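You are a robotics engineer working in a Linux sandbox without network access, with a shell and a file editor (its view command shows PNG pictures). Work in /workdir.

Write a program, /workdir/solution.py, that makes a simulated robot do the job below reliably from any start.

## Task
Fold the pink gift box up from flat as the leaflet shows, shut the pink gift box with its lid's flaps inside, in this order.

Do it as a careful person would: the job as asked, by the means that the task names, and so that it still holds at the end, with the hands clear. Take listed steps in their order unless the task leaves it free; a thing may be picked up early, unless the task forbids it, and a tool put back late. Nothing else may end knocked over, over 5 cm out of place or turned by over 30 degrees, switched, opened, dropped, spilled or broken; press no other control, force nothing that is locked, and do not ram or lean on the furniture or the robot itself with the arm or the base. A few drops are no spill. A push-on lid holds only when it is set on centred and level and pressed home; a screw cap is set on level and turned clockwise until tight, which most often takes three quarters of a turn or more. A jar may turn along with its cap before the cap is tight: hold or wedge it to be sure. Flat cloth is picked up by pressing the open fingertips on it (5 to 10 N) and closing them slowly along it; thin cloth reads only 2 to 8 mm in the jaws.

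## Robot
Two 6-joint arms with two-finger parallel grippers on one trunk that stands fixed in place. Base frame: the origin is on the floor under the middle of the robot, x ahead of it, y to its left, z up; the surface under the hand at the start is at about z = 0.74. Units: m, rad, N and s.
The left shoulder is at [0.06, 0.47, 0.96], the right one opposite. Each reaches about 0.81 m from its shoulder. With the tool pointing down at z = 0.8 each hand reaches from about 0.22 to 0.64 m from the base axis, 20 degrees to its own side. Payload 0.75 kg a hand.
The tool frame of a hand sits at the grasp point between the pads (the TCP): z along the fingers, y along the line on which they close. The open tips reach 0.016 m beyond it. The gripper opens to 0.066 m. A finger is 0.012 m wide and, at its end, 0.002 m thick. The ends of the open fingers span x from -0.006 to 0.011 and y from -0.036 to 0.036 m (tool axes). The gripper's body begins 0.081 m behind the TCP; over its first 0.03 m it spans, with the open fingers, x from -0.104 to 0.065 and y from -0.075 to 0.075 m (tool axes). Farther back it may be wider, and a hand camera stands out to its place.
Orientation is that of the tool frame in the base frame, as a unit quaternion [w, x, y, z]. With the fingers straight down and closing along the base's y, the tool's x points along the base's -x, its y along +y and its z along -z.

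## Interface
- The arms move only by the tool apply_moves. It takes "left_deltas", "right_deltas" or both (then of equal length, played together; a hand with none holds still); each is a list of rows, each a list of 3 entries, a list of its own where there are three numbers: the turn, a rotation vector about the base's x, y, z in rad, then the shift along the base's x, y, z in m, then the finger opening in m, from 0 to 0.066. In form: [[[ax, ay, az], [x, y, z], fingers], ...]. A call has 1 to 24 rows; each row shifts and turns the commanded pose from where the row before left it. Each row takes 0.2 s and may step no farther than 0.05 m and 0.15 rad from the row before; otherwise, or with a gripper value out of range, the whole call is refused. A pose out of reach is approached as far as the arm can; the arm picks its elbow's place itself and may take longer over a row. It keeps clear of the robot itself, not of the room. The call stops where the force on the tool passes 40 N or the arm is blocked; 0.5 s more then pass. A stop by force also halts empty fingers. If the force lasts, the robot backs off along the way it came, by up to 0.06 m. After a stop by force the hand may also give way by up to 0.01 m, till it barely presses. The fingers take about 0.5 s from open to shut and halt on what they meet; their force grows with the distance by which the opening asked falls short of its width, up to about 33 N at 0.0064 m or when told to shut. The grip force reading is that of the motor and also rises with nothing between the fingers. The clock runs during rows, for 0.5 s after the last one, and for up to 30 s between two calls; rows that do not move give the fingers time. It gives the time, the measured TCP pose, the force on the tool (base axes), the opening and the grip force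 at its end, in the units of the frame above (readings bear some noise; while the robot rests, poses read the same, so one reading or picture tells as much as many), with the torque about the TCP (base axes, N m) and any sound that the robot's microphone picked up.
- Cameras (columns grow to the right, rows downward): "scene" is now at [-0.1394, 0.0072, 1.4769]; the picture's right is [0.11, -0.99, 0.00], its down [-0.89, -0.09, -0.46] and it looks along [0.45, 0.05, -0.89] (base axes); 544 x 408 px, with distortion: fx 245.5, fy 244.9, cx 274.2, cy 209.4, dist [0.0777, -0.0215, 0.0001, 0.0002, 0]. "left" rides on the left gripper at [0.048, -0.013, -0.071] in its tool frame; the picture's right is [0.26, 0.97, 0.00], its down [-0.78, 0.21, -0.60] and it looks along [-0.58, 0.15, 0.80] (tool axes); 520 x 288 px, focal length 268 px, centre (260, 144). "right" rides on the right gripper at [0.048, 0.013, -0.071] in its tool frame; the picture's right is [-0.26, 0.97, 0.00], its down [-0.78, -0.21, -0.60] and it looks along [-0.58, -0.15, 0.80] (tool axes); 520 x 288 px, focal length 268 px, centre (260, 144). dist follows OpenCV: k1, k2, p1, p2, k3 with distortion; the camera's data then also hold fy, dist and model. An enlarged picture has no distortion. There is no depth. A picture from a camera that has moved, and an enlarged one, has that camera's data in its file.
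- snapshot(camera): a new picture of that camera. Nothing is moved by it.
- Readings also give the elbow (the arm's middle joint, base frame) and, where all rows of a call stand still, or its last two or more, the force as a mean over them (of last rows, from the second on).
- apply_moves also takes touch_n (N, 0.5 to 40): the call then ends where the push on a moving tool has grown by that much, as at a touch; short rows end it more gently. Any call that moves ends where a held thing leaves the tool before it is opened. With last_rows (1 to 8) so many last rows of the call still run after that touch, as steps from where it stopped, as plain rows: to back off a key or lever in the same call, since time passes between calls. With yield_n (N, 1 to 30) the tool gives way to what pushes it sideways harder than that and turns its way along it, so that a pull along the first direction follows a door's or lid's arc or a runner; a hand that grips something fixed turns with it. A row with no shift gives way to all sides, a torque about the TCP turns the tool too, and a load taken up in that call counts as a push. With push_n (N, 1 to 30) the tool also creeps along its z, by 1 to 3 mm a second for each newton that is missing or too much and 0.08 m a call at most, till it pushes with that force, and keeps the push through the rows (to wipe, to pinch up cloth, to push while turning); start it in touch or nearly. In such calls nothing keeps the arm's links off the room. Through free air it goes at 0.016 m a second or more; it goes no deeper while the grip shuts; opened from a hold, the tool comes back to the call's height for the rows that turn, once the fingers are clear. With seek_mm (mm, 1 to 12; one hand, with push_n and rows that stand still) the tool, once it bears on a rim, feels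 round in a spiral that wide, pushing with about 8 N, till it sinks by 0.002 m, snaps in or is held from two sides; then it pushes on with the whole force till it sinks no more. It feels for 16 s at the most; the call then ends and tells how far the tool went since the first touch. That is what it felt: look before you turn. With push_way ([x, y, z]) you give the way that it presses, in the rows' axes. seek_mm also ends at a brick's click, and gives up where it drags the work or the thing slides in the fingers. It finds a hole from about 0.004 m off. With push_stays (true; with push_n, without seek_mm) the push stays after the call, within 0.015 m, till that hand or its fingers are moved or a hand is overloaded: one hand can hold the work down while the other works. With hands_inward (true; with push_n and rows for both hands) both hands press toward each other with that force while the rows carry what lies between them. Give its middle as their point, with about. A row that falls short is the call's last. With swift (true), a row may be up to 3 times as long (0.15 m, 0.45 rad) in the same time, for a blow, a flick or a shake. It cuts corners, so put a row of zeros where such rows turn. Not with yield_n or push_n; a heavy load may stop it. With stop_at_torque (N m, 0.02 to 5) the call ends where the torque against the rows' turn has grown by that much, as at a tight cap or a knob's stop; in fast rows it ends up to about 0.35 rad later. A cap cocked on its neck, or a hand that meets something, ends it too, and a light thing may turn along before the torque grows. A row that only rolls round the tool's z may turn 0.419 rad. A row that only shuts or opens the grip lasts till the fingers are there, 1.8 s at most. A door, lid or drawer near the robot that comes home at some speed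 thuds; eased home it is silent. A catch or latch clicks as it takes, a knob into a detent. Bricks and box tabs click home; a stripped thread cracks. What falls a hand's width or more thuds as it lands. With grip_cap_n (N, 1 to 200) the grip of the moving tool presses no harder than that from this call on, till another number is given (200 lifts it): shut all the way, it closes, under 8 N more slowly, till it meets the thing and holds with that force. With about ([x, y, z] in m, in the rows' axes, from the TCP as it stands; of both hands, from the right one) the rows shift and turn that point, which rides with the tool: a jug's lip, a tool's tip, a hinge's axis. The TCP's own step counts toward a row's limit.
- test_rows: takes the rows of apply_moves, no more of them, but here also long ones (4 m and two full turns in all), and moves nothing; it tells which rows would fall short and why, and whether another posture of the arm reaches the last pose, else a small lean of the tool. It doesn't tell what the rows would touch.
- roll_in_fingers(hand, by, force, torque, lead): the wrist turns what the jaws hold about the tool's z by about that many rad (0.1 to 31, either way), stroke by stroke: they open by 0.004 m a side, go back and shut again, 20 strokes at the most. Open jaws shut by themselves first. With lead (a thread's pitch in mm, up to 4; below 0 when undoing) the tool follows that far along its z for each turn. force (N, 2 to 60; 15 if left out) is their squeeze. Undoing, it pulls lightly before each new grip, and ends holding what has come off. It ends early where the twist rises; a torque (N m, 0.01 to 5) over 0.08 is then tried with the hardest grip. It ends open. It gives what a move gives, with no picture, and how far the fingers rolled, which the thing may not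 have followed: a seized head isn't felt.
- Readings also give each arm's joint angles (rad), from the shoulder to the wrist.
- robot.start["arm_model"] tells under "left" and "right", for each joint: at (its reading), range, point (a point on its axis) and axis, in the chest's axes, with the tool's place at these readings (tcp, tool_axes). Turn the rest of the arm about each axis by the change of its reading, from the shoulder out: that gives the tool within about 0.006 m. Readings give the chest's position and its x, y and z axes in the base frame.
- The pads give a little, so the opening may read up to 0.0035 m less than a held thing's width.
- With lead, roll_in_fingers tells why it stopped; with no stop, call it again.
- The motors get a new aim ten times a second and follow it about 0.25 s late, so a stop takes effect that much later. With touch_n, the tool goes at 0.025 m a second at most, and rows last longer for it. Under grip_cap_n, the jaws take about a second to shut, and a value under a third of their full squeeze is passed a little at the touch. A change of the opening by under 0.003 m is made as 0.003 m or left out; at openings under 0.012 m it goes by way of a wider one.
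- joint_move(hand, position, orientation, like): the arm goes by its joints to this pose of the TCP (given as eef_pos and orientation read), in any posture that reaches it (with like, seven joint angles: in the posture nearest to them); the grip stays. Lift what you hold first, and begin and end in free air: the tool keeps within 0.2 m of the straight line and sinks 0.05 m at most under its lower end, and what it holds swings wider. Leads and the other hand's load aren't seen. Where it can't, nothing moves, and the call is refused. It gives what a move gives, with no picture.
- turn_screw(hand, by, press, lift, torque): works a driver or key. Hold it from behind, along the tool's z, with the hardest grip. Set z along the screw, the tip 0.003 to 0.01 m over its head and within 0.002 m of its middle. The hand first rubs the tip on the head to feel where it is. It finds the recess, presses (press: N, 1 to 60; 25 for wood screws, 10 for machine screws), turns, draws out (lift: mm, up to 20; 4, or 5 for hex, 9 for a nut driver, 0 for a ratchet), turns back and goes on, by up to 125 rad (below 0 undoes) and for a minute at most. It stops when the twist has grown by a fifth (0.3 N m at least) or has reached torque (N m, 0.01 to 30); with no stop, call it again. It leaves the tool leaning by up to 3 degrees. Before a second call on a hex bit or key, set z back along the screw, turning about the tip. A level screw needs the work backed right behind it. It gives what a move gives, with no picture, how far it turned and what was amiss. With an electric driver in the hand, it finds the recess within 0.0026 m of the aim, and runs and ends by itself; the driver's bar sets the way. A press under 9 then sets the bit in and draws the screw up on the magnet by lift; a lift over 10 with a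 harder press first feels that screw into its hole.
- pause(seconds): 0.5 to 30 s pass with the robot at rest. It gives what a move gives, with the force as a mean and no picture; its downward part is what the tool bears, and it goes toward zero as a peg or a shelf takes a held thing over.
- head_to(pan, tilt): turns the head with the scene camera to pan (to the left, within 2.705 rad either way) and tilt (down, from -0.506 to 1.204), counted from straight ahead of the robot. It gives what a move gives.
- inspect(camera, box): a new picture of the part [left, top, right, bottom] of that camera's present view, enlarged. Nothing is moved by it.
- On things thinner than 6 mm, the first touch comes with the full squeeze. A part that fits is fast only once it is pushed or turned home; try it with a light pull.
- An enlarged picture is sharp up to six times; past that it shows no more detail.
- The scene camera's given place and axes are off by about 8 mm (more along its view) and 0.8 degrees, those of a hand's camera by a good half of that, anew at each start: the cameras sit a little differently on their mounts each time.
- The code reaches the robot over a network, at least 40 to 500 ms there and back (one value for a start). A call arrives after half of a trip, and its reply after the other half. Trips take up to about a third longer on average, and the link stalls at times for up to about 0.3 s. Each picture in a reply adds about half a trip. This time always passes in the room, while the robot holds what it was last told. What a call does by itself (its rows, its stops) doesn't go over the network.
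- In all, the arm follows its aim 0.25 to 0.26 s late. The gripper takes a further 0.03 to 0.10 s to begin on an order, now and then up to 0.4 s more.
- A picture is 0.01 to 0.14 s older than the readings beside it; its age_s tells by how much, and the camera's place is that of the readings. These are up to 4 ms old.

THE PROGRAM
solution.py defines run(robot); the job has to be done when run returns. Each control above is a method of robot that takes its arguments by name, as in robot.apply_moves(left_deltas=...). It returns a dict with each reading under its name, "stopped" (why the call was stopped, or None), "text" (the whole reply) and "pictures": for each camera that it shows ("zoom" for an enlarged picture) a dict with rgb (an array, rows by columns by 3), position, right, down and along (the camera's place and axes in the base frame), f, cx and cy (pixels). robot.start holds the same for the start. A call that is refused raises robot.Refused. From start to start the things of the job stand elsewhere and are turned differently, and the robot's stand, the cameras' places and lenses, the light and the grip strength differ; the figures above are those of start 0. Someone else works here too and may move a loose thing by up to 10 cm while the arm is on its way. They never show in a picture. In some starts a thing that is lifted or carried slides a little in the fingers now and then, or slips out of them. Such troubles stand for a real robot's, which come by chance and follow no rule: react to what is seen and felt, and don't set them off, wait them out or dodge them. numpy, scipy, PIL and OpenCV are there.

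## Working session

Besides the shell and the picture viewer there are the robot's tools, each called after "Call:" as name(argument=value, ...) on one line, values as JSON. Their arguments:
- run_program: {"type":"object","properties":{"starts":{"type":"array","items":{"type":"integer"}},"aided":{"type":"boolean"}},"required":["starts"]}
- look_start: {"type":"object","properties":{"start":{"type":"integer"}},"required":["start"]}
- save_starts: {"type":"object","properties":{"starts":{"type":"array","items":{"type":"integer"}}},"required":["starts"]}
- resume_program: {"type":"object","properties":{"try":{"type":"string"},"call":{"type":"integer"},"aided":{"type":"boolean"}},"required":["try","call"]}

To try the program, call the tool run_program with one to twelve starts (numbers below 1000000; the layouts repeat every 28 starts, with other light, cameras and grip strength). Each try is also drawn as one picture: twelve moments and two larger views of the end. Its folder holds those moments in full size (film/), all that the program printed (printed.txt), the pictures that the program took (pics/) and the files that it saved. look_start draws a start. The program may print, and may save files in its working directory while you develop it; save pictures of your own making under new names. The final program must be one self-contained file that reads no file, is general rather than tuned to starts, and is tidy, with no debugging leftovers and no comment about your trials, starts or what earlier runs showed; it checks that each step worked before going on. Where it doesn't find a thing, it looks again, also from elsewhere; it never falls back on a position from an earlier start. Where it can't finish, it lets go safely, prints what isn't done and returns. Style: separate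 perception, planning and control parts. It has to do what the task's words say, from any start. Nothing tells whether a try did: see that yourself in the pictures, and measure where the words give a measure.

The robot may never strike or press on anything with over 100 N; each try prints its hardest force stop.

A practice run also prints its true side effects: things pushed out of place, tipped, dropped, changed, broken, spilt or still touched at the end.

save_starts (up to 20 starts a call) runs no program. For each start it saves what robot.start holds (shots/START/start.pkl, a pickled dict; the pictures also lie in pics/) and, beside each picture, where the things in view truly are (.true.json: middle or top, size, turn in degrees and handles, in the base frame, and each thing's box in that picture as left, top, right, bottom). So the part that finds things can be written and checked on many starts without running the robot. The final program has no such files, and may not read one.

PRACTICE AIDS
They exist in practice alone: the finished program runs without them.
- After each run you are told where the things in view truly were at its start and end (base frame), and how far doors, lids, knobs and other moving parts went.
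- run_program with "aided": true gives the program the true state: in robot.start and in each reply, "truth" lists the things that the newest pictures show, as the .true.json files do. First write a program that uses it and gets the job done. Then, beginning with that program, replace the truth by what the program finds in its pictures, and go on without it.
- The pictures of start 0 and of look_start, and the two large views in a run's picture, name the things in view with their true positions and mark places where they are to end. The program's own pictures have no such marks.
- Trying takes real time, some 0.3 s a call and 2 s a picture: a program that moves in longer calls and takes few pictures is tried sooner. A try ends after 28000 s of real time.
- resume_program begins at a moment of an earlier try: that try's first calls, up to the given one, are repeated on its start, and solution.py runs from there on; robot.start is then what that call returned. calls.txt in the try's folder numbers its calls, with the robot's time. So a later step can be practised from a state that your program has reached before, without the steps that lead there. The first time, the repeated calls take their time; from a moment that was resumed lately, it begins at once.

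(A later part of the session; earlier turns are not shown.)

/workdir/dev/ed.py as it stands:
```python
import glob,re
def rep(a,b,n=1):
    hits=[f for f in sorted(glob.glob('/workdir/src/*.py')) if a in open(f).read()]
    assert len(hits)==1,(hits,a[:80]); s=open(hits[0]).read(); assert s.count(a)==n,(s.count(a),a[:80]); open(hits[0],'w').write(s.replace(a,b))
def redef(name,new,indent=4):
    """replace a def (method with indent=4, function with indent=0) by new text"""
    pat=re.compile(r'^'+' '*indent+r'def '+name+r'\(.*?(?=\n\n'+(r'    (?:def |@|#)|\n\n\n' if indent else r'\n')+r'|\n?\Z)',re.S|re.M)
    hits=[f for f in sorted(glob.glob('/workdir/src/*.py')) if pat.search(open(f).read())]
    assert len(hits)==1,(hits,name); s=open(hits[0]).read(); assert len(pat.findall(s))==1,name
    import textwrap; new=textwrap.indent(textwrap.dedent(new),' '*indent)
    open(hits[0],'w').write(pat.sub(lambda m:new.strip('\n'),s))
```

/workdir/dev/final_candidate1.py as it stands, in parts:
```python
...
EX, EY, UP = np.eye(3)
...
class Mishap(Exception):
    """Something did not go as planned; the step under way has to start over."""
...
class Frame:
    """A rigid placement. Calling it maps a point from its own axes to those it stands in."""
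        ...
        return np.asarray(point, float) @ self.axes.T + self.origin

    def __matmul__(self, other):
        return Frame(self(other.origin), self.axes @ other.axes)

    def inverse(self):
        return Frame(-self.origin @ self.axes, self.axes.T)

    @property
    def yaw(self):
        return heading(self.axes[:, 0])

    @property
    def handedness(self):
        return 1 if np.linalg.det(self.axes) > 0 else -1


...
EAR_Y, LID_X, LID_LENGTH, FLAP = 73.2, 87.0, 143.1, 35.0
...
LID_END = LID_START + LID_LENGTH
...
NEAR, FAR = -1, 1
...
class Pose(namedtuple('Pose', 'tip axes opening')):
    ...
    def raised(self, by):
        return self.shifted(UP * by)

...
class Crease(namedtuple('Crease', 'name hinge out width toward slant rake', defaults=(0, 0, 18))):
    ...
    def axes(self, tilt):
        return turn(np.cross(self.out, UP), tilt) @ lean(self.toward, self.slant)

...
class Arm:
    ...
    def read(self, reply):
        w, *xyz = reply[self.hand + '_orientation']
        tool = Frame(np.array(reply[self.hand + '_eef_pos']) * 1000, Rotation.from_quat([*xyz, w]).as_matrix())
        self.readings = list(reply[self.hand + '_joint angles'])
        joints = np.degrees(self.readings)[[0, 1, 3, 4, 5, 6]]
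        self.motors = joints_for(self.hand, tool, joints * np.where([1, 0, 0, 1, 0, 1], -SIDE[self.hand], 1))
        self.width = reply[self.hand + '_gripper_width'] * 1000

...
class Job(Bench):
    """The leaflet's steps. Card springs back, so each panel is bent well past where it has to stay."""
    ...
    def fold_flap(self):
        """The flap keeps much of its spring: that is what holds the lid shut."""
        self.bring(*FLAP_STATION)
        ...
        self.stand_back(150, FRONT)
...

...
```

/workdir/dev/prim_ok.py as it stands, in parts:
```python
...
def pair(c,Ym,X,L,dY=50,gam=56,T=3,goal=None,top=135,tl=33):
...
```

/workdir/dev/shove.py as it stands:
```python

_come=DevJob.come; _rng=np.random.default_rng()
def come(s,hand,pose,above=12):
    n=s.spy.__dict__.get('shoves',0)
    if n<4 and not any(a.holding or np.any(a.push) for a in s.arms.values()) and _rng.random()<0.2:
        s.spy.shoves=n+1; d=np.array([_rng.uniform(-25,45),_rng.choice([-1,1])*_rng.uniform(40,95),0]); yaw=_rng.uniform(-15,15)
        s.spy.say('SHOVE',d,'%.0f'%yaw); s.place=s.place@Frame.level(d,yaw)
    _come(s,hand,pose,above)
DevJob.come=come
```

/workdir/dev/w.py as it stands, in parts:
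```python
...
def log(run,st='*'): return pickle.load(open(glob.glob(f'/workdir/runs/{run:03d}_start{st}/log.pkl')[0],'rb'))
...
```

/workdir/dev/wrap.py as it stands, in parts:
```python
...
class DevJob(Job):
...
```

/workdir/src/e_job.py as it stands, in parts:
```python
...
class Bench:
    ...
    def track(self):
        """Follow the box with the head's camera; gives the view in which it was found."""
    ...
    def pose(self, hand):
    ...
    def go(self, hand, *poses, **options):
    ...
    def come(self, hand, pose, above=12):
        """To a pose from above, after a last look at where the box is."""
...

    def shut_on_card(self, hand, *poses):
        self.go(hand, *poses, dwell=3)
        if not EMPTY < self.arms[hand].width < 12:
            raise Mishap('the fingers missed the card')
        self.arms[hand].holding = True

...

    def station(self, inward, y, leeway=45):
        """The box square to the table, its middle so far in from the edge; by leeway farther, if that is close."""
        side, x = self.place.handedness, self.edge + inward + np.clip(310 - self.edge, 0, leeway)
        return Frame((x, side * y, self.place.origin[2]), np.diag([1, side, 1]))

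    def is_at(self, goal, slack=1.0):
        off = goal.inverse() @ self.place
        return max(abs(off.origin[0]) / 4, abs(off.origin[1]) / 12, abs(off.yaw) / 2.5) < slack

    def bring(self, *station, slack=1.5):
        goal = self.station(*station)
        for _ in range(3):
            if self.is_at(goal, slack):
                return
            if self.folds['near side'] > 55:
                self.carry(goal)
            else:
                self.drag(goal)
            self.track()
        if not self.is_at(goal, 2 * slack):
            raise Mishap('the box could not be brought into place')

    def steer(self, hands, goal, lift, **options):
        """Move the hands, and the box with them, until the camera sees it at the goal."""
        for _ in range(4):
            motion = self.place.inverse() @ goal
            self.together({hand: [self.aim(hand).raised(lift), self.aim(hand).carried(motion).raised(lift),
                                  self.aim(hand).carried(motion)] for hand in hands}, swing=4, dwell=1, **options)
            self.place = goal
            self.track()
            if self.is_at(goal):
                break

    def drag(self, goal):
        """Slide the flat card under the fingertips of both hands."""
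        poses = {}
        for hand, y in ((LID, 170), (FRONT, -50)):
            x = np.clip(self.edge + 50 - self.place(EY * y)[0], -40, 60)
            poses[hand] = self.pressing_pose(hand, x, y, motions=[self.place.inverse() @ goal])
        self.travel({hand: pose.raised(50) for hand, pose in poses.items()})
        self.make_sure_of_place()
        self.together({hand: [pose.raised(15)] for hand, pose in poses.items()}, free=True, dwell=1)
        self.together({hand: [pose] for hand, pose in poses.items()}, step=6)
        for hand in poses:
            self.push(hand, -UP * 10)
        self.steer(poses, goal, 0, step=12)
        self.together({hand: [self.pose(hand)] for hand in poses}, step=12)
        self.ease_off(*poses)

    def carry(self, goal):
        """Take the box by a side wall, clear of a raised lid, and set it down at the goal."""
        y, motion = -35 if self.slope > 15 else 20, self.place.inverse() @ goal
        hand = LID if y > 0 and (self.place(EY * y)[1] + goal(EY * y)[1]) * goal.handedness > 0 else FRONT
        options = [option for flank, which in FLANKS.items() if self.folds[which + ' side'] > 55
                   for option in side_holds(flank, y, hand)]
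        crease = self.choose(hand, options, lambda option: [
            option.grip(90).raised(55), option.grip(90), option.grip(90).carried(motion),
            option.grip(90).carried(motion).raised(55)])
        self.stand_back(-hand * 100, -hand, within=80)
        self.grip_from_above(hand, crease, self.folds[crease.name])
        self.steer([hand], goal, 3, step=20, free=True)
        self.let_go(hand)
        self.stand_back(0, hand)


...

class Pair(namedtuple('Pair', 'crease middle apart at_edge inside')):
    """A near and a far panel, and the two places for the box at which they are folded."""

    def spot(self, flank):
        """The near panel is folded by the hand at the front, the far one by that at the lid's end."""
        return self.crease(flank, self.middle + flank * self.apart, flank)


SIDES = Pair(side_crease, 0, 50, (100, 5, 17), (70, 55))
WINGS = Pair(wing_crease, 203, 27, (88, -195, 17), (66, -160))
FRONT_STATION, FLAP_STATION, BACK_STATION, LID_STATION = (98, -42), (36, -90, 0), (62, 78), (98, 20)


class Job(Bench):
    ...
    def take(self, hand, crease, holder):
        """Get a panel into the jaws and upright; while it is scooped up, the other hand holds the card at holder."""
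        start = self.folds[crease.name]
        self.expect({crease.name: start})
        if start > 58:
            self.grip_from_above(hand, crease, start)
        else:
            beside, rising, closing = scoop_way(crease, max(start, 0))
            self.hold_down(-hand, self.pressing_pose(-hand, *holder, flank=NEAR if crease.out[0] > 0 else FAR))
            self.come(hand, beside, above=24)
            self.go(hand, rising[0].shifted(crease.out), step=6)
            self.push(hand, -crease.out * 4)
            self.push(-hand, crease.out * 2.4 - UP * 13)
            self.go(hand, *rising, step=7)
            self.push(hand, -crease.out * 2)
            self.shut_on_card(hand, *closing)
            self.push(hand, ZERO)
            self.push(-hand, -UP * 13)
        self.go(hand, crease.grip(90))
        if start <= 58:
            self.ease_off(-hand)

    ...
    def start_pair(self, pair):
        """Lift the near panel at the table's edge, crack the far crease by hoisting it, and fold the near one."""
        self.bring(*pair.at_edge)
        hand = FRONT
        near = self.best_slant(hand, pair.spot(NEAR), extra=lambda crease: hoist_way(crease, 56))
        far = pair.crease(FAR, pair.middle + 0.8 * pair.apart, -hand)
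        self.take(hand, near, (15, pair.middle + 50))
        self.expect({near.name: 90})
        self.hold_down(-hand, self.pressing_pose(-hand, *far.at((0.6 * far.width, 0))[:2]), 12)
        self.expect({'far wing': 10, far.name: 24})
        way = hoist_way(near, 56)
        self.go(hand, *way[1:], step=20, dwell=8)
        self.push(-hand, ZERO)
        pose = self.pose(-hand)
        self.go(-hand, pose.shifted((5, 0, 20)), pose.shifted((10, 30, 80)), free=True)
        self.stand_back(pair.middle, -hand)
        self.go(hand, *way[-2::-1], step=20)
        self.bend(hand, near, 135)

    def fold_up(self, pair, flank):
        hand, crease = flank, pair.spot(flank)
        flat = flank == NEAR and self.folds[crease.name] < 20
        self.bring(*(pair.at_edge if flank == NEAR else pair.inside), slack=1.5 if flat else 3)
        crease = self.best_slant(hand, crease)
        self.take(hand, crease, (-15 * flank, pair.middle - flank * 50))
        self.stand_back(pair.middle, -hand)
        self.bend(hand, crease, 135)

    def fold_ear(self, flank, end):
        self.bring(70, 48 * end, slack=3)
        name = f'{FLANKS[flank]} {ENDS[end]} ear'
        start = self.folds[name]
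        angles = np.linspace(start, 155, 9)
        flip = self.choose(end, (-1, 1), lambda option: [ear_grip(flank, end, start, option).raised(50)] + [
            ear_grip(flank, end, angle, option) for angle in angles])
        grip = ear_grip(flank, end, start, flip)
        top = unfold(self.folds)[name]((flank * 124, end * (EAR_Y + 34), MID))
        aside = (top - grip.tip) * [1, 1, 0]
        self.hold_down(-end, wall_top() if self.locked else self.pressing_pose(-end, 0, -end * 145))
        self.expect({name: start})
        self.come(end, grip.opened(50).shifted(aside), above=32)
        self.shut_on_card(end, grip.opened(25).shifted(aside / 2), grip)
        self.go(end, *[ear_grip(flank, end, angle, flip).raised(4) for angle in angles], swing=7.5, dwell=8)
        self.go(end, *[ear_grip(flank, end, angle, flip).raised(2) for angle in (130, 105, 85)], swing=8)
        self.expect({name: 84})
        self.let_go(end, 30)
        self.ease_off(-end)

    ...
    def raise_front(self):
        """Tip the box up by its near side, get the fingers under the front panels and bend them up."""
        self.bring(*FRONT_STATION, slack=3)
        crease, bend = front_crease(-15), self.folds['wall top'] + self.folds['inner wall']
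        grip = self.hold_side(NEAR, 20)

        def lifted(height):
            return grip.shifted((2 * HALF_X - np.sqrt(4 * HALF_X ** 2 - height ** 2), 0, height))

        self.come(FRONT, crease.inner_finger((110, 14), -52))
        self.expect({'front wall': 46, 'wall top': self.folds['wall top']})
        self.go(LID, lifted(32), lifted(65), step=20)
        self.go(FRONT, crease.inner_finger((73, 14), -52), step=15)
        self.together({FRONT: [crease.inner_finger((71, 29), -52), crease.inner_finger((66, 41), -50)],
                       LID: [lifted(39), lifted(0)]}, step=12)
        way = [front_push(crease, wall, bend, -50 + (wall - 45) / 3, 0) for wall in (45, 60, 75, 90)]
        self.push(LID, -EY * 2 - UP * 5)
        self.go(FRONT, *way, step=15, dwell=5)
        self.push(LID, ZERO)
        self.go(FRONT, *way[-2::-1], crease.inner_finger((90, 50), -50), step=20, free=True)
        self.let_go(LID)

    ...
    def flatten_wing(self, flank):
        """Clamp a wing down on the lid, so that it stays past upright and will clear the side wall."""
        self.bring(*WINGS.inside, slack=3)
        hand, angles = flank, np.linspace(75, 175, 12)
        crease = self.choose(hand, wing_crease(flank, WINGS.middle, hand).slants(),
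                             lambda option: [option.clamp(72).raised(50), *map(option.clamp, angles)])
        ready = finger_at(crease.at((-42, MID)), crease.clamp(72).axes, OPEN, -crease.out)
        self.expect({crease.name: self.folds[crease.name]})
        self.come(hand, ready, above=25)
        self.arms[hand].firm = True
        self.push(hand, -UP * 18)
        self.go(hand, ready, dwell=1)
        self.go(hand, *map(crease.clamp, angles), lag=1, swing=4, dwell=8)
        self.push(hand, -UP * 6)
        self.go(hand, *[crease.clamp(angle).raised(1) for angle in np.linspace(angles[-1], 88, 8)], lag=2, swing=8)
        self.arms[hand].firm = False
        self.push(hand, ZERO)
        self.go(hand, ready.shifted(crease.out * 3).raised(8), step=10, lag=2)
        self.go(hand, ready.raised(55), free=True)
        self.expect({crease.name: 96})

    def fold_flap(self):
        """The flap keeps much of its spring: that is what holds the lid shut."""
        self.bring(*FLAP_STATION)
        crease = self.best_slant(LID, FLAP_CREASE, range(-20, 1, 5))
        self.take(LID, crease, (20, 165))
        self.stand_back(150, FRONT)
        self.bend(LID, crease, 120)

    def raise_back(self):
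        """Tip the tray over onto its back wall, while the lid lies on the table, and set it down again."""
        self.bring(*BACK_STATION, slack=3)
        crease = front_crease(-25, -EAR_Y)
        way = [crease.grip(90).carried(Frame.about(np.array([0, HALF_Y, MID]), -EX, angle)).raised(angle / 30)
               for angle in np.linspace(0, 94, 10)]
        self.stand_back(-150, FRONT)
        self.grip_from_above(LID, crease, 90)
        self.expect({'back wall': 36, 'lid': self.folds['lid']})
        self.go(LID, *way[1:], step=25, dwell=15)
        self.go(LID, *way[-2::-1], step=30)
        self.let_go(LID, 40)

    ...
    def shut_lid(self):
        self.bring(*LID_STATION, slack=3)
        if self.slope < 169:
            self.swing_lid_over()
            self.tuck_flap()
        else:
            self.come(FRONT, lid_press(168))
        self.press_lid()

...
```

```bash
cd /workdir && python3 - <<'E'
exec(open('/workdir/dev/ed.py').read())
rep('''    def station(self, inward, y, leeway=45):
        """The box square to the table, its middle so far in from the edge; by leeway farther, if that is close."""
        side, x = self.place.handedness, self.edge + inward + np.clip(310 - self.edge, 0, leeway)
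        return Frame((x, side * y, self.place.origin[2]), np.diag([1, side, 1]))

    def is_at(self, goal, slack=1.0):
        off = goal.inverse() @ self.place
        return max(abs(off.origin[0]) / 4, abs(off.origin[1]) / 12, abs(off.yaw) / 2.5) < slack

    def bring(self, *station, slack=1.5):
        goal = self.station(*station)
        for _ in range(3):
            if self.is_at(goal, slack):
                return
            if self.folds['near side'] > 55:
                self.carry(goal)
            else:
                self.drag(goal)
            self.track()
        if not self.is_at(goal, 2 * slack):
            raise Mishap('the box could not be brought into place')

    def steer(self, hands, goal, lift, **options):
        """Move the hands, and the box with them, until the camera sees it at the goal."""
        for _ in range(4):
            motion = self.place.inverse() @ goal
''','''    def place_at(self, station):
        side, x = self.place.handedness, self.edge + station.inward + np.clip(310 - self.edge, 0, station.leeway)
        return Frame((x, side * station.y, self.place.origin[2]), np.diag([1, side, 1]))

    def is_at(self, station, slack=1.0):
        off = self.place_at(station).inverse() @ self.place
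        inward = max(abs(off(EY * y)[0]) for y in (0, station.spot))
        return max(inward / 4, abs(off.origin[1]) / 12, abs(off.yaw) / 2.5) < slack

    def bring(self, station, slack=1.5):
        for _ in range(3):
            if self.is_at(station, slack):
                return
            if self.folds['near side'] > 55:
                self.carry(station)
            else:
                self.drag(station)
            self.track()
        if not self.is_at(station, 2 * slack):
            raise Mishap('the box could not be brought into place')

    def steer(self, hands, station, lift, **options):
        """Move the hands, and the box with them, until the camera sees it at the station."""
        goal = self.place_at(station)
        for _ in range(4):
            motion = self.place.inverse() @ goal
''')
rep('''            if self.is_at(goal):
                break

    def drag(self, goal):
        """Slide the flat card under the fingertips of both hands."""
        poses = {}
''','''            if self.is_at(station):
                break

    def drag(self, station):
        """Slide the flat card under the fingertips of both hands."""
        poses, motion = {}, self.place.inverse() @ self.place_at(station)
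''')
rep("motions=[self.place.inverse() @ goal])","motions=[motion])")
rep("self.steer(poses, goal, 0, step=12)","self.steer(poses, station, 0, step=12)")
rep('''    def carry(self, goal):
        """Take the box by a side wall, clear of a raised lid, and set it down at the goal."""
''','''    def carry(self, station):
        """Take the box by a side wall, clear of a raised lid, and set it down at the station."""
        goal = self.place_at(station)
''')
rep("self.steer([hand], goal, 3,","self.steer([hand], station, 3,")
rep('''SIDES = Pair(side_crease, 0, 50, (100, 5, 17), (70, 55))
WINGS = Pair(wing_crease, 203, 27, (88, -195, 17), (66, -160))
FRONT_STATION, FLAP_STATION, BACK_STATION, LID_STATION = (98, -42), (36, -90, 0), (62, 78), (98, 20)
''','''SIDES = Pair(side_crease, 0, 50, Station(100, 5, leeway=17), Station(70, 55))
WINGS = Pair(wing_crease, 203, 27, Station(88, -195, leeway=17, spot=176), Station(66, -160))
FLAP_STATION = Station(36, -90, leeway=0, spot=LID_END + FLAP)
FRONT_STATION, BACK_STATION, LID_STATION = Station(98, -42), Station(62, 78), Station(98, 20)
''')
rep('''class Pair(namedtuple(''','''class Station(namedtuple('Station', 'inward y leeway spot', defaults=(45, 0))):
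    """A place for the box, square to the table, with its middle so far in from the edge and at this y.

    leeway: by how much it may stand farther in, where the edge is close to the robot.
    spot: the Y on the box at which a panel has to jut out over the edge.
    """


class Pair(namedtuple(''')
rep("self.bring(*pair.at_edge)","self.bring(pair.at_edge)")
rep("self.bring(*(pair.at_edge if flank == NEAR else pair.inside), slack","self.bring(pair.at_edge if flank == NEAR else pair.inside, slack")
rep("self.bring(70, 48 * end, slack=3)","self.bring(Station(70, 48 * end), slack=3)")
rep("self.bring(*FRONT_STATION","self.bring(FRONT_STATION",2)
rep("self.bring(*WINGS.inside","self.bring(WINGS.inside")
rep("self.bring(*FLAP_STATION","self.bring(FLAP_STATION")
rep("self.bring(*BACK_STATION","self.bring(BACK_STATION")
rep("self.bring(*LID_STATION","self.bring(LID_STATION")
rep('''            self.come(hand, beside, above=24)
''','''            self.dip_beside(hand, beside)
''')
rep('''    def shut_on_card(self''','''    def dip_beside(self, hand, pose):
        """Lower a finger past a panel's edge. If it rests on the table, that begins nearer than it seemed to."""
        self.come(hand, pose.raised(24), above=0)
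        with suppress(Mishap):
            self.go(hand, pose, step=4)
        if self.pose(hand).tip[2] > pose.tip[2] + 9:
            if (pose.tip - abs(pose.axes[:, 1]) * pose.opening / 2)[2] < 0:
                self.edge -= 8
            raise Mishap('the finger did not get past the edge of the card')

    def shut_on_card(self''')
E
grep -n "bring(\|station(" src/e_job.py dev/wrap.py dev/dry.py dev/shove.py dev/mock.py | cut -c1-160; sed -n 1,40p dev/dry.py | cut -c1-220
```

```text
src/e_job.py:259:    def bring(self, station, slack=1.5):
src/e_job.py:391:        self.bring(pair.at_edge)
src/e_job.py:411:        self.bring(pair.at_edge if flank == NEAR else pair.inside, slack=1.5 if flat else 3)
src/e_job.py:418:        self.bring(Station(70, 48 * end), slack=3)
src/e_job.py:447:        self.bring(FRONT_STATION, slack=3)
src/e_job.py:506:        self.bring(FRONT_STATION, slack=3)
src/e_job.py:556:        self.bring(WINGS.inside, slack=3)
src/e_job.py:577:        self.bring(FLAP_STATION)
src/e_job.py:585:        self.bring(BACK_STATION, slack=3)
src/e_job.py:668:        self.bring(LID_STATION, slack=3)
"""kinematic dry run of src with ideal outcomes: python3 dev/dry.py [x y yaw handedness]"""
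exec(open('/workdir/dev/w.py').read())
from scipy.spatial import cKDTree
def cloud(lo,hi,d=12):
    g=np.stack(np.meshgrid(*[np.linspace(a,b,max(2,int((b-a)/d)+1)) for a,b in zip(lo,hi)]),-1).reshape(-1,3); return g[((g==lo)|(g==hi)).any(1)]
PARTS=dict(rail=cloud((-22,-75,-111),(22,75,-81)),d405=cloud((-104,-22,-125),(-22,22,-81)),cam=cloud((22,-28,-110),(65,28,-66)),wrist=cloud((-32,-32,-235),(32,32,-111)))
BODY=np.vstack(list(PARTS.values())); PN=[k for k,v in PARTS.items() for _ in v]+['finger']*200
def fingers(w): return np.array([[3.5+sx*(4.9+k*14),s*(w/2+t*(2+k*26)),16-97*k] for s in(-1,1) for k in np.linspace(0,1,12) for sx in(-1,1) for t in(0,1)])
class Fake:
    Refused=ValueError
    def __init__(s):
        s.start=start(0)[0]; s.q={h:rjoints(s.start,h) for h in HANDS}; s.w=dict.fromkeys(HANDS,66.); s.t=s.n=0; s.worst={}; s.job=None
    def note(s,k,v,x=''): s.worst[k]=min(s.worst.get(k,(1e9,)),(round(float(v)),s.where+x))
    def joint_move(s,**k): raise ValueError
    def apply_moves(s,**k):
        f=sys._getframe(1); names=[]
        while f: names.append((f.f_code.co_name,f.f_lineno,f.f_code.co_filename)); f=f.f_back
        s.where='/'.join([f'{a}:{b}' for a,b,c in names if 'e_job' in c and a not in('go','together','work')][:3]).replace('grip_from_above','gfa'); s.n+=1; N=len(next(iter(k.values()))); assert N<=24; s.t+=0.7+0.2*N
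        for i in range(N):
            for h in HANDS:
                if h+'_deltas' in k:
                    t,d,w=k[h+'_deltas'][i]; assert length(t)<=0.15 and length(d)<=0.05 and 0<=w<=0.066
                    T=tool_frame(h,s.q[h]); q=joints_for(h,Frame(T.origin+np.array(d)*1000,from_vector(np.degrees(t))@T.axes),s.q[h]); s.note('jump',-np.abs(q-s.q[h]).max()); s.q[h]=q; s.w[h]=w*1000
                    s.note('q1',69-q[1]); s.note('q2',q[2]); s.note('q4',q[4])
            T={h:tool_frame(h,s.q[h]) for h in HANDS}; P={h:T[h](np.vstack([BODY,fingers(s.w[h])])) for h in HANDS}
            if length(T[LEFT].origin-T[RIGHT].origin)<330: d,j=cKDTree(P[LEFT]).query(P[RIGHT]); m=d.argmin(); s.note('hands',d[m],f'[{PN[j[m]]},{PN[m]},{i+1}/{N}]')
            for h in HANDS:
                B=T[h](BODY); m=B[:,0]>305
                if m.any(): s.note('table',B[m,2].min()-740)
                if h+'_deltas' in k: Q=s.job.place(Shape(s.job.folds).points); d=cKDTree(Q).query(P[h] if 'travel' in s.where and s.job.arms[LID].aim.tip[2]>0 else B)[0]; s.note('box',d.min() if 'travel' in s.where or no
                s.note('plate',np.where(P[h][:,2]<845,P[h][:,0]-177,99).min()); s.note('leaflet',(600+(s.job.edge or 319)-319+0.5*(P[h][:,2]-740)-P[h][:,0]).min())
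        r=dict(text='click click' if 'press_tabs' in s.where and 'hold_down' not in s.where and 'travel' not in s.where else '',stopped=None)
        for h in HANDS:
            T=tool_frame(h,s.q[h]); q=Rotation.from_matrix(T.axes).as_quat(); j=np.zeros(7); j[[0,1,3,4,5,6]]=np.radians(s.q[h])*([-1,1,1,-1,1,-1] if h==LEFT else 1)
            r.update({h+'_eef_pos':T.origin/1000,h+'_orientation':[q[3],*q[:3]],h+'_joint angles':j,h+'_gripper_width':max(s.w[h],2)/1000})
        return r
PLAY*=0; STIFFNESS=STIFFNESS*1e6
A=[float(x) for x in sys.argv[1:]] or [480,-45,10,1]
LIM=dict(jump=-16,q1=2,q2=27,q4=17,hands=22,table=14,box=16,plate=8,leaflet=5)
import os
```

```bash
cd /workdir && python3 - <<'E'
exec(open('/workdir/dev/ed.py').read())
rep("            if (pose.tip - abs(pose.axes[:, 1]) * pose.opening / 2)[2] < 0:\n","            if pose.lowest < 0:\n")
rep('''    @property
    def tool(self):
''','''    @property
    def lowest(self):
        """The height of the lower fingertip."""
        return self.tip[2] - abs(self.axes[2, 1]) * self.opening / 2

    @property
    def tool(self):
''')
E
cat > dev/x_dip.py <<'E'

def _dip(s,hand,pose):
    try: Job.dip_beside(s,hand,pose)
    finally: s.spy.say('  dip e',(s.pose(hand).tip-pose.tip).round(1),'low %.0f edge %.0f'%(pose.lowest,s.edge),'F',s.spy.log[-1]['r'].get(s.arms[hand].hand+'_wrist_force'))
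DevJob.dip_beside=_dip
def _flap(s):
    if not s.spy.__dict__.get('faked'): s.spy.faked=1; s.edge+=FAKE
    Job.fold_flap(s)
DevJob.fold_flap=_flap
FAKE=20
E
timeout 550 python3 dev/dry.py 450 45 10 -1 2>&1 | tail -25 | cut -c1-200; dev/mk x=x_dip.py
```

```text
rolling the front wall in | box=2@travel:163/come:167/bend_front_over:471[rfinger]
raising the wings | q4=15@dip_beside:208/take:356/start_pair:395
calls 405 t 851
```

Call:
run_program(starts=[101,104,84,95], aided=true)

```text
start 101: the program ran to its end; ended at 1398 s after 699 calls; force stops 2, the hardest at 53 N; side effects: none; picture: runs/096_start101/film.png
truly, at the start (base frame, m): pink gift box middle [0.453, 0.046, 0.741], turned -170.0 degrees; pink gift box right lid wing middle [0.386, -0.163, 0.741], turned to 0.0 degrees (shut 90.0, open 0.0); pink gift box right back ear middle [0.359, -0.07, 0.741], turned to 0.0 degrees (shut 90.0, open 0.0); pink gift box lid middle [0.487, -0.142, 0.741], turned to 0.0 degrees (shut 90.0, open 0.0); pink gift box inner wall middle [0.427, 0.192, 0.741], turned to -0.0 degrees (shut 90.0, open 0.0); pink gift box wall top middle [0.431, 0.168, 0.741], turned to -0.0 degrees (shut 90.0, open 0.0); pink gift box back wall middle [0.471, -0.05, 0.741], turned to -0.0 degrees (shut 90.0, open 0.0); pink gift box front wall middle [0.436, 0.143, 0.741], turned to -0.0 degrees (shut 90.0, open 0.0); pink gift box right front ear middle [0.324, 0.125, 0.741], turned to 0.0 degrees (shut 90.0, open 0.0); pink gift box lid flap middle [0.503, -0.229, 0.741], turned to 0.0 degrees (shut 90.0, open 0.0); pink gift box right side middle [0.342, 0.026, 0.741], turned to 0.0 degrees (shut 90.0, open 0.0); pink gift box left lid wing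 middle [0.589, -0.126, 0.741], turned to 0.0 degrees (shut 90.0, open 0.0); pink gift box left front ear middle [0.546, 0.165, 0.741], turned to -0.0 degrees (shut 90.0, open 0.0); pink gift box left back ear middle [0.581, -0.03, 0.741], turned to 0.0 degrees (shut 90.0, open 0.0); pink gift box left side middle [0.564, 0.066, 0.741], turned to 0.0 degrees (shut 90.0, open 0.0); leaflet middle [0.712, 0.114, 0.873], turned -93.0 degrees
truly, at the end (base frame, m): pink gift box middle [0.422, -0.003, 0.741], turned -176.0 degrees; pink gift box wall top middle [0.416, 0.07, 0.784], turned to 91.2 degrees (shut 90.0, open 0.0); pink gift box front wall middle [0.416, 0.073, 0.763], turned to 89.3 degrees (shut 90.0, open 0.0); pink gift box inner wall middle [0.417, 0.066, 0.763], turned to 87.9 degrees (shut 90.0, open 0.0); pink gift box right front ear middle [0.352, 0.065, 0.763], turned to 89.5 degrees (shut 90.0, open 0.0); pink gift box lid flap middle [0.417, 0.062, 0.763], turned to 85.2 degrees (shut 90.0, open 0.0); pink gift box right back ear middle [0.36, -0.081, 0.763], turned to 89.4 degrees (shut 90.0, open 0.0); pink gift box back wall middle [0.427, -0.081, 0.763], turned to 87.2 degrees (shut 90.0, open 0.0); pink gift box lid middle [0.422, -0.01, 0.783], turned to 94.3 degrees (shut 90.0, open 0.0); pink gift box right side middle [0.33, -0.01, 0.763], turned to 89.4 degrees (shut 90.0, open 0.0); pink gift box right lid wing middle [0.338, -0.014, 0.766], turned to 99.1 degrees (shut 90.0, open 0.0); pink gift box left lid wing middle [0.506, -0.002, 0.766], turned to 99.3 degrees (shut 90.0, open 0.0); pink gift box left side middle [0.513, 0.003, 0.763], turned to 89.4 degrees (shut 90.0, open 0.0); leaflet middle [0.712, 0.114, 0.873], turned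 -93.0 degrees; blue vent cap middle [0.495, 0.56, 0.748], turned -90.0 degrees; refill bottle middle [0.585, 0.56, 0.767], turned -90.0 degrees
truly, parts that move: pink gift box right lid wing turns from 90 (shut) to 0 (open) degrees: 0 at the start, -1.4 to 172 on the way, 99.1 at the end; pink gift box right back ear turns from 90 (shut) to 0 (open) degrees: 0 at the start, 0 to 153 on the way, 89.4 at the end; pink gift box lid turns from 90 (shut) to 0 (open) degrees: 0 at the start, -1.6 to 94.3 on the way, 94.3 at the end; pink gift box inner wall turns from 90 (shut) to 0 (open) degrees: -0 at the start, -0 to 110.6 on the way, 87.9 at the end; pink gift box wall top turns from 90 (shut) to 0 (open) degrees: -0 at the start, -0.2 to 98.4 on the way, 91.2 at the end; pink gift box back wall turns from 90 (shut) to 0 (open) degrees: -0 at the start, -1.4 to 90.6 on the way, 87.2 at the end; pink gift box front wall turns from 90 (shut) to 0 (open) degrees: -0 at the start, -1.4 to 91.3 on the way, 89.3 at the end; pink gift box right front ear turns from 90 (shut) to 0 (open) degrees: 0 at the start, -0.2 to 151.6 on the way, 89.5 at the end
While rolling the front wall in: the front wall does not close.
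While raising the lid's flap: the finger did not get past the edge of the card.
While raising the lid's flap: the finger did not get past the edge of the card.

start 104: the program ran to its end; ended at 1168 s after 595 calls; force stops 1, the hardest at 47 N; side effects: none; picture: runs/096_start104/film.png
truly, at the start (base frame, m): pink gift box middle [0.446, -0.005, 0.741], turned 179.0 degrees; pink gift box right back ear middle [0.332, -0.101, 0.741], turned to 0.0 degrees (shut 90.0, open 0.0); pink gift box right lid wing middle [0.341, -0.198, 0.741], turned to 0.0 degrees (shut 90.0, open 0.0); pink gift box right front ear middle [0.334, 0.097, 0.741], turned to 0.0 degrees (shut 90.0, open 0.0); pink gift box back wall middle [0.445, -0.103, 0.741], turned to -0.0 degrees (shut 90.0, open 0.0); pink gift box lid middle [0.444, -0.196, 0.741], turned to -0.0 degrees (shut 90.0, open 0.0); pink gift box right side middle [0.333, -0.004, 0.741], turned to 0.0 degrees (shut 90.0, open 0.0); pink gift box lid flap middle [0.443, -0.285, 0.741], turned to 0.0 degrees (shut 90.0, open 0.0); pink gift box wall top middle [0.447, 0.118, 0.741], turned to -0.0 degrees (shut 90.0, open 0.0); pink gift box front wall middle [0.447, 0.094, 0.741], turned to -0.0 degrees (shut 90.0, open 0.0); pink gift box inner wall middle [0.447, 0.143, 0.741], turned to 0.0 degrees (shut 90.0, open 0.0); pink gift box left lid wing middle [0.547, -0.2, 0.741], turned to 0.0 degrees (shut 90.0, open 0.0); pink gift box left back ear middle [0.558, -0.103, 0.741], turned to 0.0 degrees (shut 90.0, open 0.0); pink gift box left side middle [0.559, -0.006, 0.741], turned to 0.0 degrees (shut 90.0, open 0.0); pink gift box left front ear middle [0.56, 0.094, 0.741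], turned to -0.0 degrees (shut 90.0, open 0.0)
truly, at the end (base frame, m): pink gift box middle [0.428, -0.016, 0.741], turned -180.0 degrees; pink gift box wall top middle [0.428, 0.057, 0.784], turned to 91.0 degrees (shut 90.0, open 0.0); pink gift box right front ear middle [0.364, 0.057, 0.763], turned to 89.5 degrees (shut 90.0, open 0.0); pink gift box front wall middle [0.428, 0.06, 0.763], turned to 89.3 degrees (shut 90.0, open 0.0); pink gift box inner wall middle [0.428, 0.053, 0.763], turned to 88.1 degrees (shut 90.0, open 0.0); pink gift box lid flap middle [0.428, 0.049, 0.766], turned to 86.2 degrees (shut 90.0, open 0.0); pink gift box right back ear middle [0.361, -0.09, 0.763], turned to 89.3 degrees (shut 90.0, open 0.0); pink gift box back wall middle [0.429, -0.094, 0.763], turned to 87.1 degrees (shut 90.0, open 0.0); pink gift box lid middle [0.428, -0.023, 0.784], turned to 93.3 degrees (shut 90.0, open 0.0); pink gift box right lid wing middle [0.344, -0.021, 0.768], turned to 98.6 degrees (shut 90.0, open 0.0); pink gift box right side middle [0.337, -0.017, 0.763], turned to 89.2 degrees (shut 90.0, open 0.0); pink gift box left lid wing middle [0.513, -0.021, 0.768], turned to 98.9 degrees (shut 90.0, open 0.0); pink gift box left side middle [0.52, -0.016, 0.763], turned to 89.2 degrees (shut 90.0, open 0.0); leaflet middle [0.727, 0.05, 0.873], turned -87.0 degrees; blue vent cap middle [0.495, 0.56, 0.748], turned -90.0 degrees; refill bottle middle [0.585, 0.56, 0.767], turned -90.0 degrees
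truly, parts that move: pink gift box right back ear turns from 90 (shut) to 0 (open) degrees: 0 at the start, 0 to 152.1 on the way, 89.3 at the end; pink gift box right lid wing turns from 90 (shut) to 0 (open) degrees: 0 at the start, -1.5 to 172 on the way, 98.6 at the end; pink gift box right front ear turns from 90 (shut) to 0 (open) degrees: 0 at the start, -0.2 to 155 on the way, 89.5 at the end; pink gift box back wall turns from 90 (shut) to 0 (open) degrees: -0 at the start, -2.5 to 90.6 on the way, 87.1 at the end; pink gift box lid turns from 90 (shut) to 0 (open) degrees: -0 at the start, -1.6 to 93.3 on the way, 93.3 at the end; pink gift box right side turns from 90 (shut) to 0 (open) degrees: 0 at the start, 0 to 133.5 on the way, 89.2 at the end; pink gift box lid flap turns from 90 (shut) to 0 (open) degrees: 0 at the start, 0 to 118.2 on the way, 86.2 at the end; pink gift box wall top turns from 90 (shut) to 0 (open) degrees: -0 at the start, -0.2 to 98 on the way, 91 at the end
While raising the lid's flap: the finger did not get past the edge of the card.

start 84: the program ran to its end; ended at 1254 s after 632 calls; force stops 2, the hardest at 49 N; side effects: none; picture: runs/096_start84/film.png
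truly, at the start (base frame, m): pink gift box middle [0.471, 0.002, 0.741], turned -1.0 degrees; pink gift box left lid wing middle [0.372, 0.198, 0.741], turned to 0.0 degrees (shut 90.0, open 0.0); pink gift box lid middle [0.475, 0.193, 0.741], turned to 0.0 degrees (shut 90.0, open 0.0); pink gift box lid flap middle [0.477, 0.281, 0.741], turned to 0.0 degrees (shut 90.0, open 0.0); pink gift box left back ear middle [0.36, 0.102, 0.741], turned to 0.0 degrees (shut 90.0, open 0.0); pink gift box back wall middle [0.473, 0.1, 0.741], turned to -0.0 degrees (shut 90.0, open 0.0); pink gift box right lid wing middle [0.579, 0.193, 0.741], turned to 0.0 degrees (shut 90.0, open 0.0); pink gift box left front ear middle [0.356, -0.096, 0.741], turned to -0.0 degrees (shut 90.0, open 0.0); pink gift box right back ear middle [0.586, 0.097, 0.741], turned to 0.0 degrees (shut 90.0, open 0.0); pink gift box left side middle [0.358, 0.004, 0.741], turned to 0.0 degrees (shut 90.0, open 0.0); pink gift box inner wall middle [0.468, -0.146, 0.741], turned to 0.0 degrees (shut 90.0, open 0.0); pink gift box wall top middle [0.468, -0.122, 0.741], turned to -0.0 degrees (shut 90.0, open 0.0); pink gift box front wall middle [0.469, -0.097, 0.741], turned to -0.0 degrees (shut 90.0, open 0.0); pink gift box right side middle [0.584, -0.001, 0.741], turned to 0.0 degrees (shut 90.0, open 0.0); pink gift box right front ear middle [0.582, -0.101, 0.741], turned to -0.0 degrees (shut 90.0, open 0.0); blue vent cap middle [0.495, 0.56, 0.748], turned -90.0 degrees
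truly, at the end (base frame, m): pink gift box middle [0.422, 0.012, 0.741], turned -1.0 degrees; pink gift box wall top middle [0.42, -0.062, 0.784], turned to 91.2 degrees (shut 90.0, open 0.0); pink gift box front wall middle [0.42, -0.065, 0.763], turned to 89.3 degrees (shut 90.0, open 0.0); pink gift box inner wall middle [0.42, -0.058, 0.763], turned to 87.9 degrees (shut 90.0, open 0.0); pink gift box lid flap middle [0.42, -0.053, 0.763], turned to 85.0 degrees (shut 90.0, open 0.0); pink gift box left back ear middle [0.356, 0.087, 0.763], turned to 89.4 degrees (shut 90.0, open 0.0); pink gift box back wall middle [0.423, 0.09, 0.763], turned to 87.2 degrees (shut 90.0, open 0.0); pink gift box lid middle [0.422, 0.019, 0.782], turned to 94.5 degrees (shut 90.0, open 0.0); pink gift box left side middle [0.33, 0.014, 0.763], turned to 89.5 degrees (shut 90.0, open 0.0); pink gift box left lid wing middle [0.337, 0.019, 0.766], turned to 99.0 degrees (shut 90.0, open 0.0); pink gift box right lid wing middle [0.506, 0.015, 0.766], turned to 99.8 degrees (shut 90.0, open 0.0); pink gift box right side middle [0.513, 0.01, 0.763], turned to 89.5 degrees (shut 90.0, open 0.0); blue vent cap middle [0.495, 0.56, 0.748], turned -90.0 degrees; leaflet middle [0.743, -0.09, 0.873], turned -89.0 degrees; refill bottle middle [0.585, 0.56, 0.767], turned -90.0 degrees
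truly, parts that move: pink gift box left lid wing turns from 90 (shut) to 0 (open) degrees: 0 at the start, -1.4 to 172 on the way, 99 at the end; pink gift box lid turns from 90 (shut) to 0 (open) degrees: 0 at the start, -1.5 to 94.5 on the way, 94.5 at the end; pink gift box lid flap turns from 90 (shut) to 0 (open) degrees: 0 at the start, 0 to 118.4 on the way, 85 at the end; pink gift box left back ear turns from 90 (shut) to 0 (open) degrees: 0 at the start, -0.2 to 152.5 on the way, 89.4 at the end; pink gift box back wall turns from 90 (shut) to 0 (open) degrees: -0 at the start, -1.3 to 90.6 on the way, 87.2 at the end; pink gift box right lid wing turns from 90 (shut) to 0 (open) degrees: 0 at the start, -0.1 to 172 on the way, 99.8 at the end; pink gift box left front ear turns from 90 (shut) to 0 (open) degrees: -0 at the start, -0.2 to 152.7 on the way, 89.5 at the end; pink gift box right back ear turns from 90 (shut) to 0 (open) degrees: 0 at the start, -1 to 148.2 on the way, 89.3 at the end
While raising the lid's flap: the finger did not get past the edge of the card.
While raising the lid's flap: the finger did not get past the edge of the card.

start 95: the program ran to its end; ended at 1113 s after 636 calls; force stops 2, the hardest at 58 N; side effects: none; picture: runs/096_start95/film.png
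truly, at the start (base frame, m): pink gift box middle [0.431, -0.038, 0.741], turned 9.0 degrees; pink gift box left lid wing middle [0.299, 0.137, 0.741], turned to 0.0 degrees (shut 90.0, open 0.0); pink gift box lid middle [0.401, 0.151, 0.741], turned to 0.0 degrees (shut 90.0, open 0.0); pink gift box left back ear middle [0.304, 0.041, 0.741], turned to 0.0 degrees (shut 90.0, open 0.0); pink gift box back wall middle [0.416, 0.059, 0.741], turned to -0.0 degrees (shut 90.0, open 0.0); pink gift box lid flap middle [0.388, 0.238, 0.741], turned to 0.0 degrees (shut 90.0, open 0.0); pink gift box left front ear middle [0.335, -0.155, 0.741], turned to -0.0 degrees (shut 90.0, open 0.0); pink gift box left side middle [0.319, -0.056, 0.741], turned to 0.0 degrees (shut 90.0, open 0.0); pink gift box right lid wing middle [0.503, 0.169, 0.741], turned to 0.0 degrees (shut 90.0, open 0.0); pink gift box inner wall middle [0.454, -0.184, 0.741], turned to 0.0 degrees (shut 90.0, open 0.0); pink gift box wall top middle [0.45, -0.16, 0.741], turned to -0.0 degrees (shut 90.0, open 0.0); pink gift box right back ear middle [0.527, 0.075, 0.741], turned to 0.0 degrees (shut 90.0, open 0.0); pink gift box front wall middle [0.446, -0.136, 0.741], turned to -0.0 degrees (shut 90.0, open 0.0); pink gift box right side middle [0.543, -0.021, 0.741], turned to 0.0 degrees (shut 90.0, open 0.0); pink gift box right front ear middle [0.558, -0.12, 0.741], turned to -0.0 degrees (shut 90.0, open 0.0); leaflet middle [0.698, 0.027, 0.873], turned -90.0 degrees
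truly, at the end (base frame, m): pink gift box middle [0.408, 0.0, 0.741], turned -1.0 degrees; pink gift box wall top middle [0.407, -0.073, 0.784], turned to 92.9 degrees (shut 90.0, open 0.0); pink gift box front wall middle [0.407, -0.076, 0.763], turned to 89.3 degrees (shut 90.0, open 0.0); pink gift box inner wall middle [0.407, -0.069, 0.763], turned to 86.1 degrees (shut 90.0, open 0.0); pink gift box lid flap middle [0.407, -0.065, 0.762], turned to 84.8 degrees (shut 90.0, open 0.0); pink gift box back wall middle [0.41, 0.078, 0.763], turned to 87.3 degrees (shut 90.0, open 0.0); pink gift box left back ear middle [0.342, 0.075, 0.763], turned to 89.3 degrees (shut 90.0, open 0.0); pink gift box lid middle [0.408, 0.008, 0.782], turned to 94.8 degrees (shut 90.0, open 0.0); pink gift box left side middle [0.317, 0.002, 0.763], turned to 89.5 degrees (shut 90.0, open 0.0); pink gift box left lid wing middle [0.324, 0.007, 0.766], turned to 98.1 degrees (shut 90.0, open 0.0); pink gift box right lid wing middle [0.493, 0.004, 0.766], turned to 98.5 degrees (shut 90.0, open 0.0); pink gift box right side middle [0.5, -0.001, 0.763], turned to 89.5 degrees (shut 90.0, open 0.0); blue vent cap middle [0.445, 0.56, 0.748], turned -90.0 degrees; leaflet middle [0.698, 0.027, 0.873], turned -90.0 degrees; refill bottle middle [0.535, 0.56, 0.767], turned -90.0 degrees
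truly, parts that move: pink gift box left lid wing turns from 90 (shut) to 0 (open) degrees: 0 at the start, -0.6 to 172 on the way, 98.1 at the end; pink gift box lid turns from 90 (shut) to 0 (open) degrees: 0 at the start, -1.9 to 94.8 on the way, 94.8 at the end; pink gift box left back ear turns from 90 (shut) to 0 (open) degrees: 0 at the start, 0 to 152.3 on the way, 89.3 at the end; pink gift box back wall turns from 90 (shut) to 0 (open) degrees: -0 at the start, -2.4 to 90.6 on the way, 87.3 at the end; pink gift box lid flap turns from 90 (shut) to 0 (open) degrees: 0 at the start, 0 to 118.5 on the way, 84.8 at the end; pink gift box left front ear turns from 90 (shut) to 0 (open) degrees: -0 at the start, -0.2 to 151.3 on the way, 89.5 at the end; pink gift box left side turns from 90 (shut) to 0 (open) degrees: 0 at the start, 0 to 134 on the way, 89.5 at the end; pink gift box right lid wing turns from 90 (shut) to 0 (open) degrees: 0 at the start, -0.1 to 172 on the way, 98.5 at the end
While raising the lid's flap: the finger did not get past the edge of the card.
While raising the lid's flap: the finger did not get past the edge of the card.
```

```bash
cd /workdir; for s in 101 104 84 95; do echo "# $s"; grep -E "dip e|MISHAP|stopped" runs/096_start$s/out.txt | cut -c1-130; done; dev/o 96 101 | grep -A8 -m1 "== rolling" | cut -c1-200; grep -l "does not close" runs/0[89]*/out.txt runs/09*/printed.txt
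```

```text
# 101
74   dip e [ 1.5 -0.8  3.1] low -17 edge 314 F [-2.3, 2.7, 7.6]
119   dip e [-2.1 -0.4 -1. ] low 5 edge 314 F [-3.2, -2.4, 2.5]
298 MISHAP the front wall does not close roll_front:1589/squeeze_front:1562
402   dip e [-0.2  1.4  2.9] low -16 edge 314 F [-3.9, 10.3, 8.8]
446   dip e [-4.3 -0.8 -2.2] low 5 edge 314 F [-4.5, -4.3, 2.6]
512 !! stopped in row 6 (right hand): the force on the tool passed its limit at 53 N 
512   dip e [ 3.9 -2.7 17.9] low -17 edge 326 F [-1.6, -1.8, 4.7]
512 MISHAP the finger did not get past the edge of the card _flap:1923/fold_flap:1644/take:1421
546 !! stopped in row 6 (right hand): the force on the tool passed its limit at 53 N 
546   dip e [ 1.4  0.1 17.9] low -17 edge 318 F [-2.5, -2.0, 4.1]
546 MISHAP the finger did not get past the edge of the card _flap:1923/fold_flap:1644/take:1421
580   dip e [ 1.3 -4.8  3.3] low -17 edge 318 F [-6.2, -6.2, 14.5]
# 104
74   dip e [-0.3 -0.4  2. ] low -17 edge 312 F [-3.2, 5.0, 8.3]
119   dip e [-4.   0.8 -1.7] low 5 edge 312 F [-2.1, -1.8, 3.4]
336   dip e [3.4 5.3 2.8] low -17 edge 312 F [-3.5, 7.6, 6.0]
380   dip e [ 1.3 -3.4  0.4] low 5 edge 312 F [-10.8, -8.7, 3.2]
444 !! stopped in row 6 (right hand): the force on the tool passed its limit at 47 N 
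444   dip e [ 1.3  0.9 18.7] low -17 edge 324 F [-1.9, -1.8, 4.1]
444 MISHAP the finger did not get past the edge of the card _flap:1923/fold_flap:1644/take:1421
478   dip e [-1.3  2.2  1.4] low -17 edge 324 F [-1.8, -3.2, 9.4]
# 84
74   dip e [-2.2  1.   2.7] low -17 edge 318 F [-3.1, -6.6, 5.6]
119   dip e [-1.1 -1.5 -1. ] low 5 edge 318 F [-3.8, 2.7, 2.5]
345   dip e [0.1 4.2 2.9] low -17 edge 318 F [-4.4, -8.4, 9.0]
389   dip e [0.2 0.9 1.6] low 5 edge 318 F [0.8, -1.5, 3.1]
453 !! stopped in row 6 (left hand): the force on the tool passed its limit at 48 N 
453   dip e [ 3.1 -0.1 18.3] low -17 edge 330 F [-1.3, 1.0, 6.2]
453 MISHAP the finger did not get past the edge of the card _flap:1923/fold_flap:1644/take:1421
487 !! stopped in row 6 (left hand): the force on the tool passed its limit at 49 N 
487   dip e [ 2.  -1.4  9.4] low -17 edge 322 F [0.5, 0.8, 5.7]
487 MISHAP the finger did not get past the edge of the card _flap:1923/fold_flap:1644/take:1421
521   dip e [ 0.4 -2.5  1.1] low -17 edge 322 F [-2.3, 3.2, 4.4]
# 95
74   dip e [1.7 2.3 3.8] low -9 edge 268 F [-4.9, -11.3, 10.9]
119   dip e [ 0.1 -0.  -0.5] low 5 edge 268 F [-0.8, 1.1, 3.3]
339   dip e [1.4 2.7 4.1] low -6 edge 268 F [-6.3, -11.3, 10.7]
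383   dip e [ 2.6 -3.6  6.9] low 5 edge 268 F [-0.1, -0.1, 3.2]
453 !! stopped in row 6 (left hand): the force on the tool passed its limit at 58 N 
453   dip e [ 3.5  1.9 18.4] low -16 edge 280 F [-1.8, 0.5, 1.5]
453 MISHAP the finger did not get past the edge of the card _flap:1923/fold_flap:1644/take:1421
487 !! stopped in row 6 (left hand): the force on the tool passed its limit at 55 N 
487   dip e [ 3.1  0.4 18.5] low -17 edge 272 F [-3.0, 2.5, 4.6]
487 MISHAP the finger did not get past the edge of the card _flap:1923/fold_flap:1644/take:1421
521   dip e [-2.9  0.7  0.4] low -17 edge 272 F [-0.1, 2.3, 7.3]
264 == rolling the front wall in t=515
298 MISHAP the front wall does not close roll_front:1589/squeeze_front:1562
299   . 435 28 -3 IW=63 WT=96 FW=88 NFE=90 FFE=90 NS=90 FS=92 L[96 36 29]e[5 2 9]w2 F[ 18 -67 33]e[ 6 7 17]w14
309  seen 437 19 -3.1   IW=36(saw 46) WT=57(saw 47) FW=52
309 == rolling the front wall in t=610
369 !! heard: click, click
380  seen 420 40 0.6   IW=99(saw 90) WT=80(saw 90) FW=89 NFE=90 FFE=90 NS=89 FS=90
380 == raising the wings t=759
402   dip e [-0.2  1.4  2.9] low -16 edge 314 F [-3.9, 10.3, 8.8]
runs/082_start37/out.txt
runs/091_start69/out.txt
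runs/096_start101/out.txt
runs/091_start69/printed.txt
runs/096_start101/printed.txt
```

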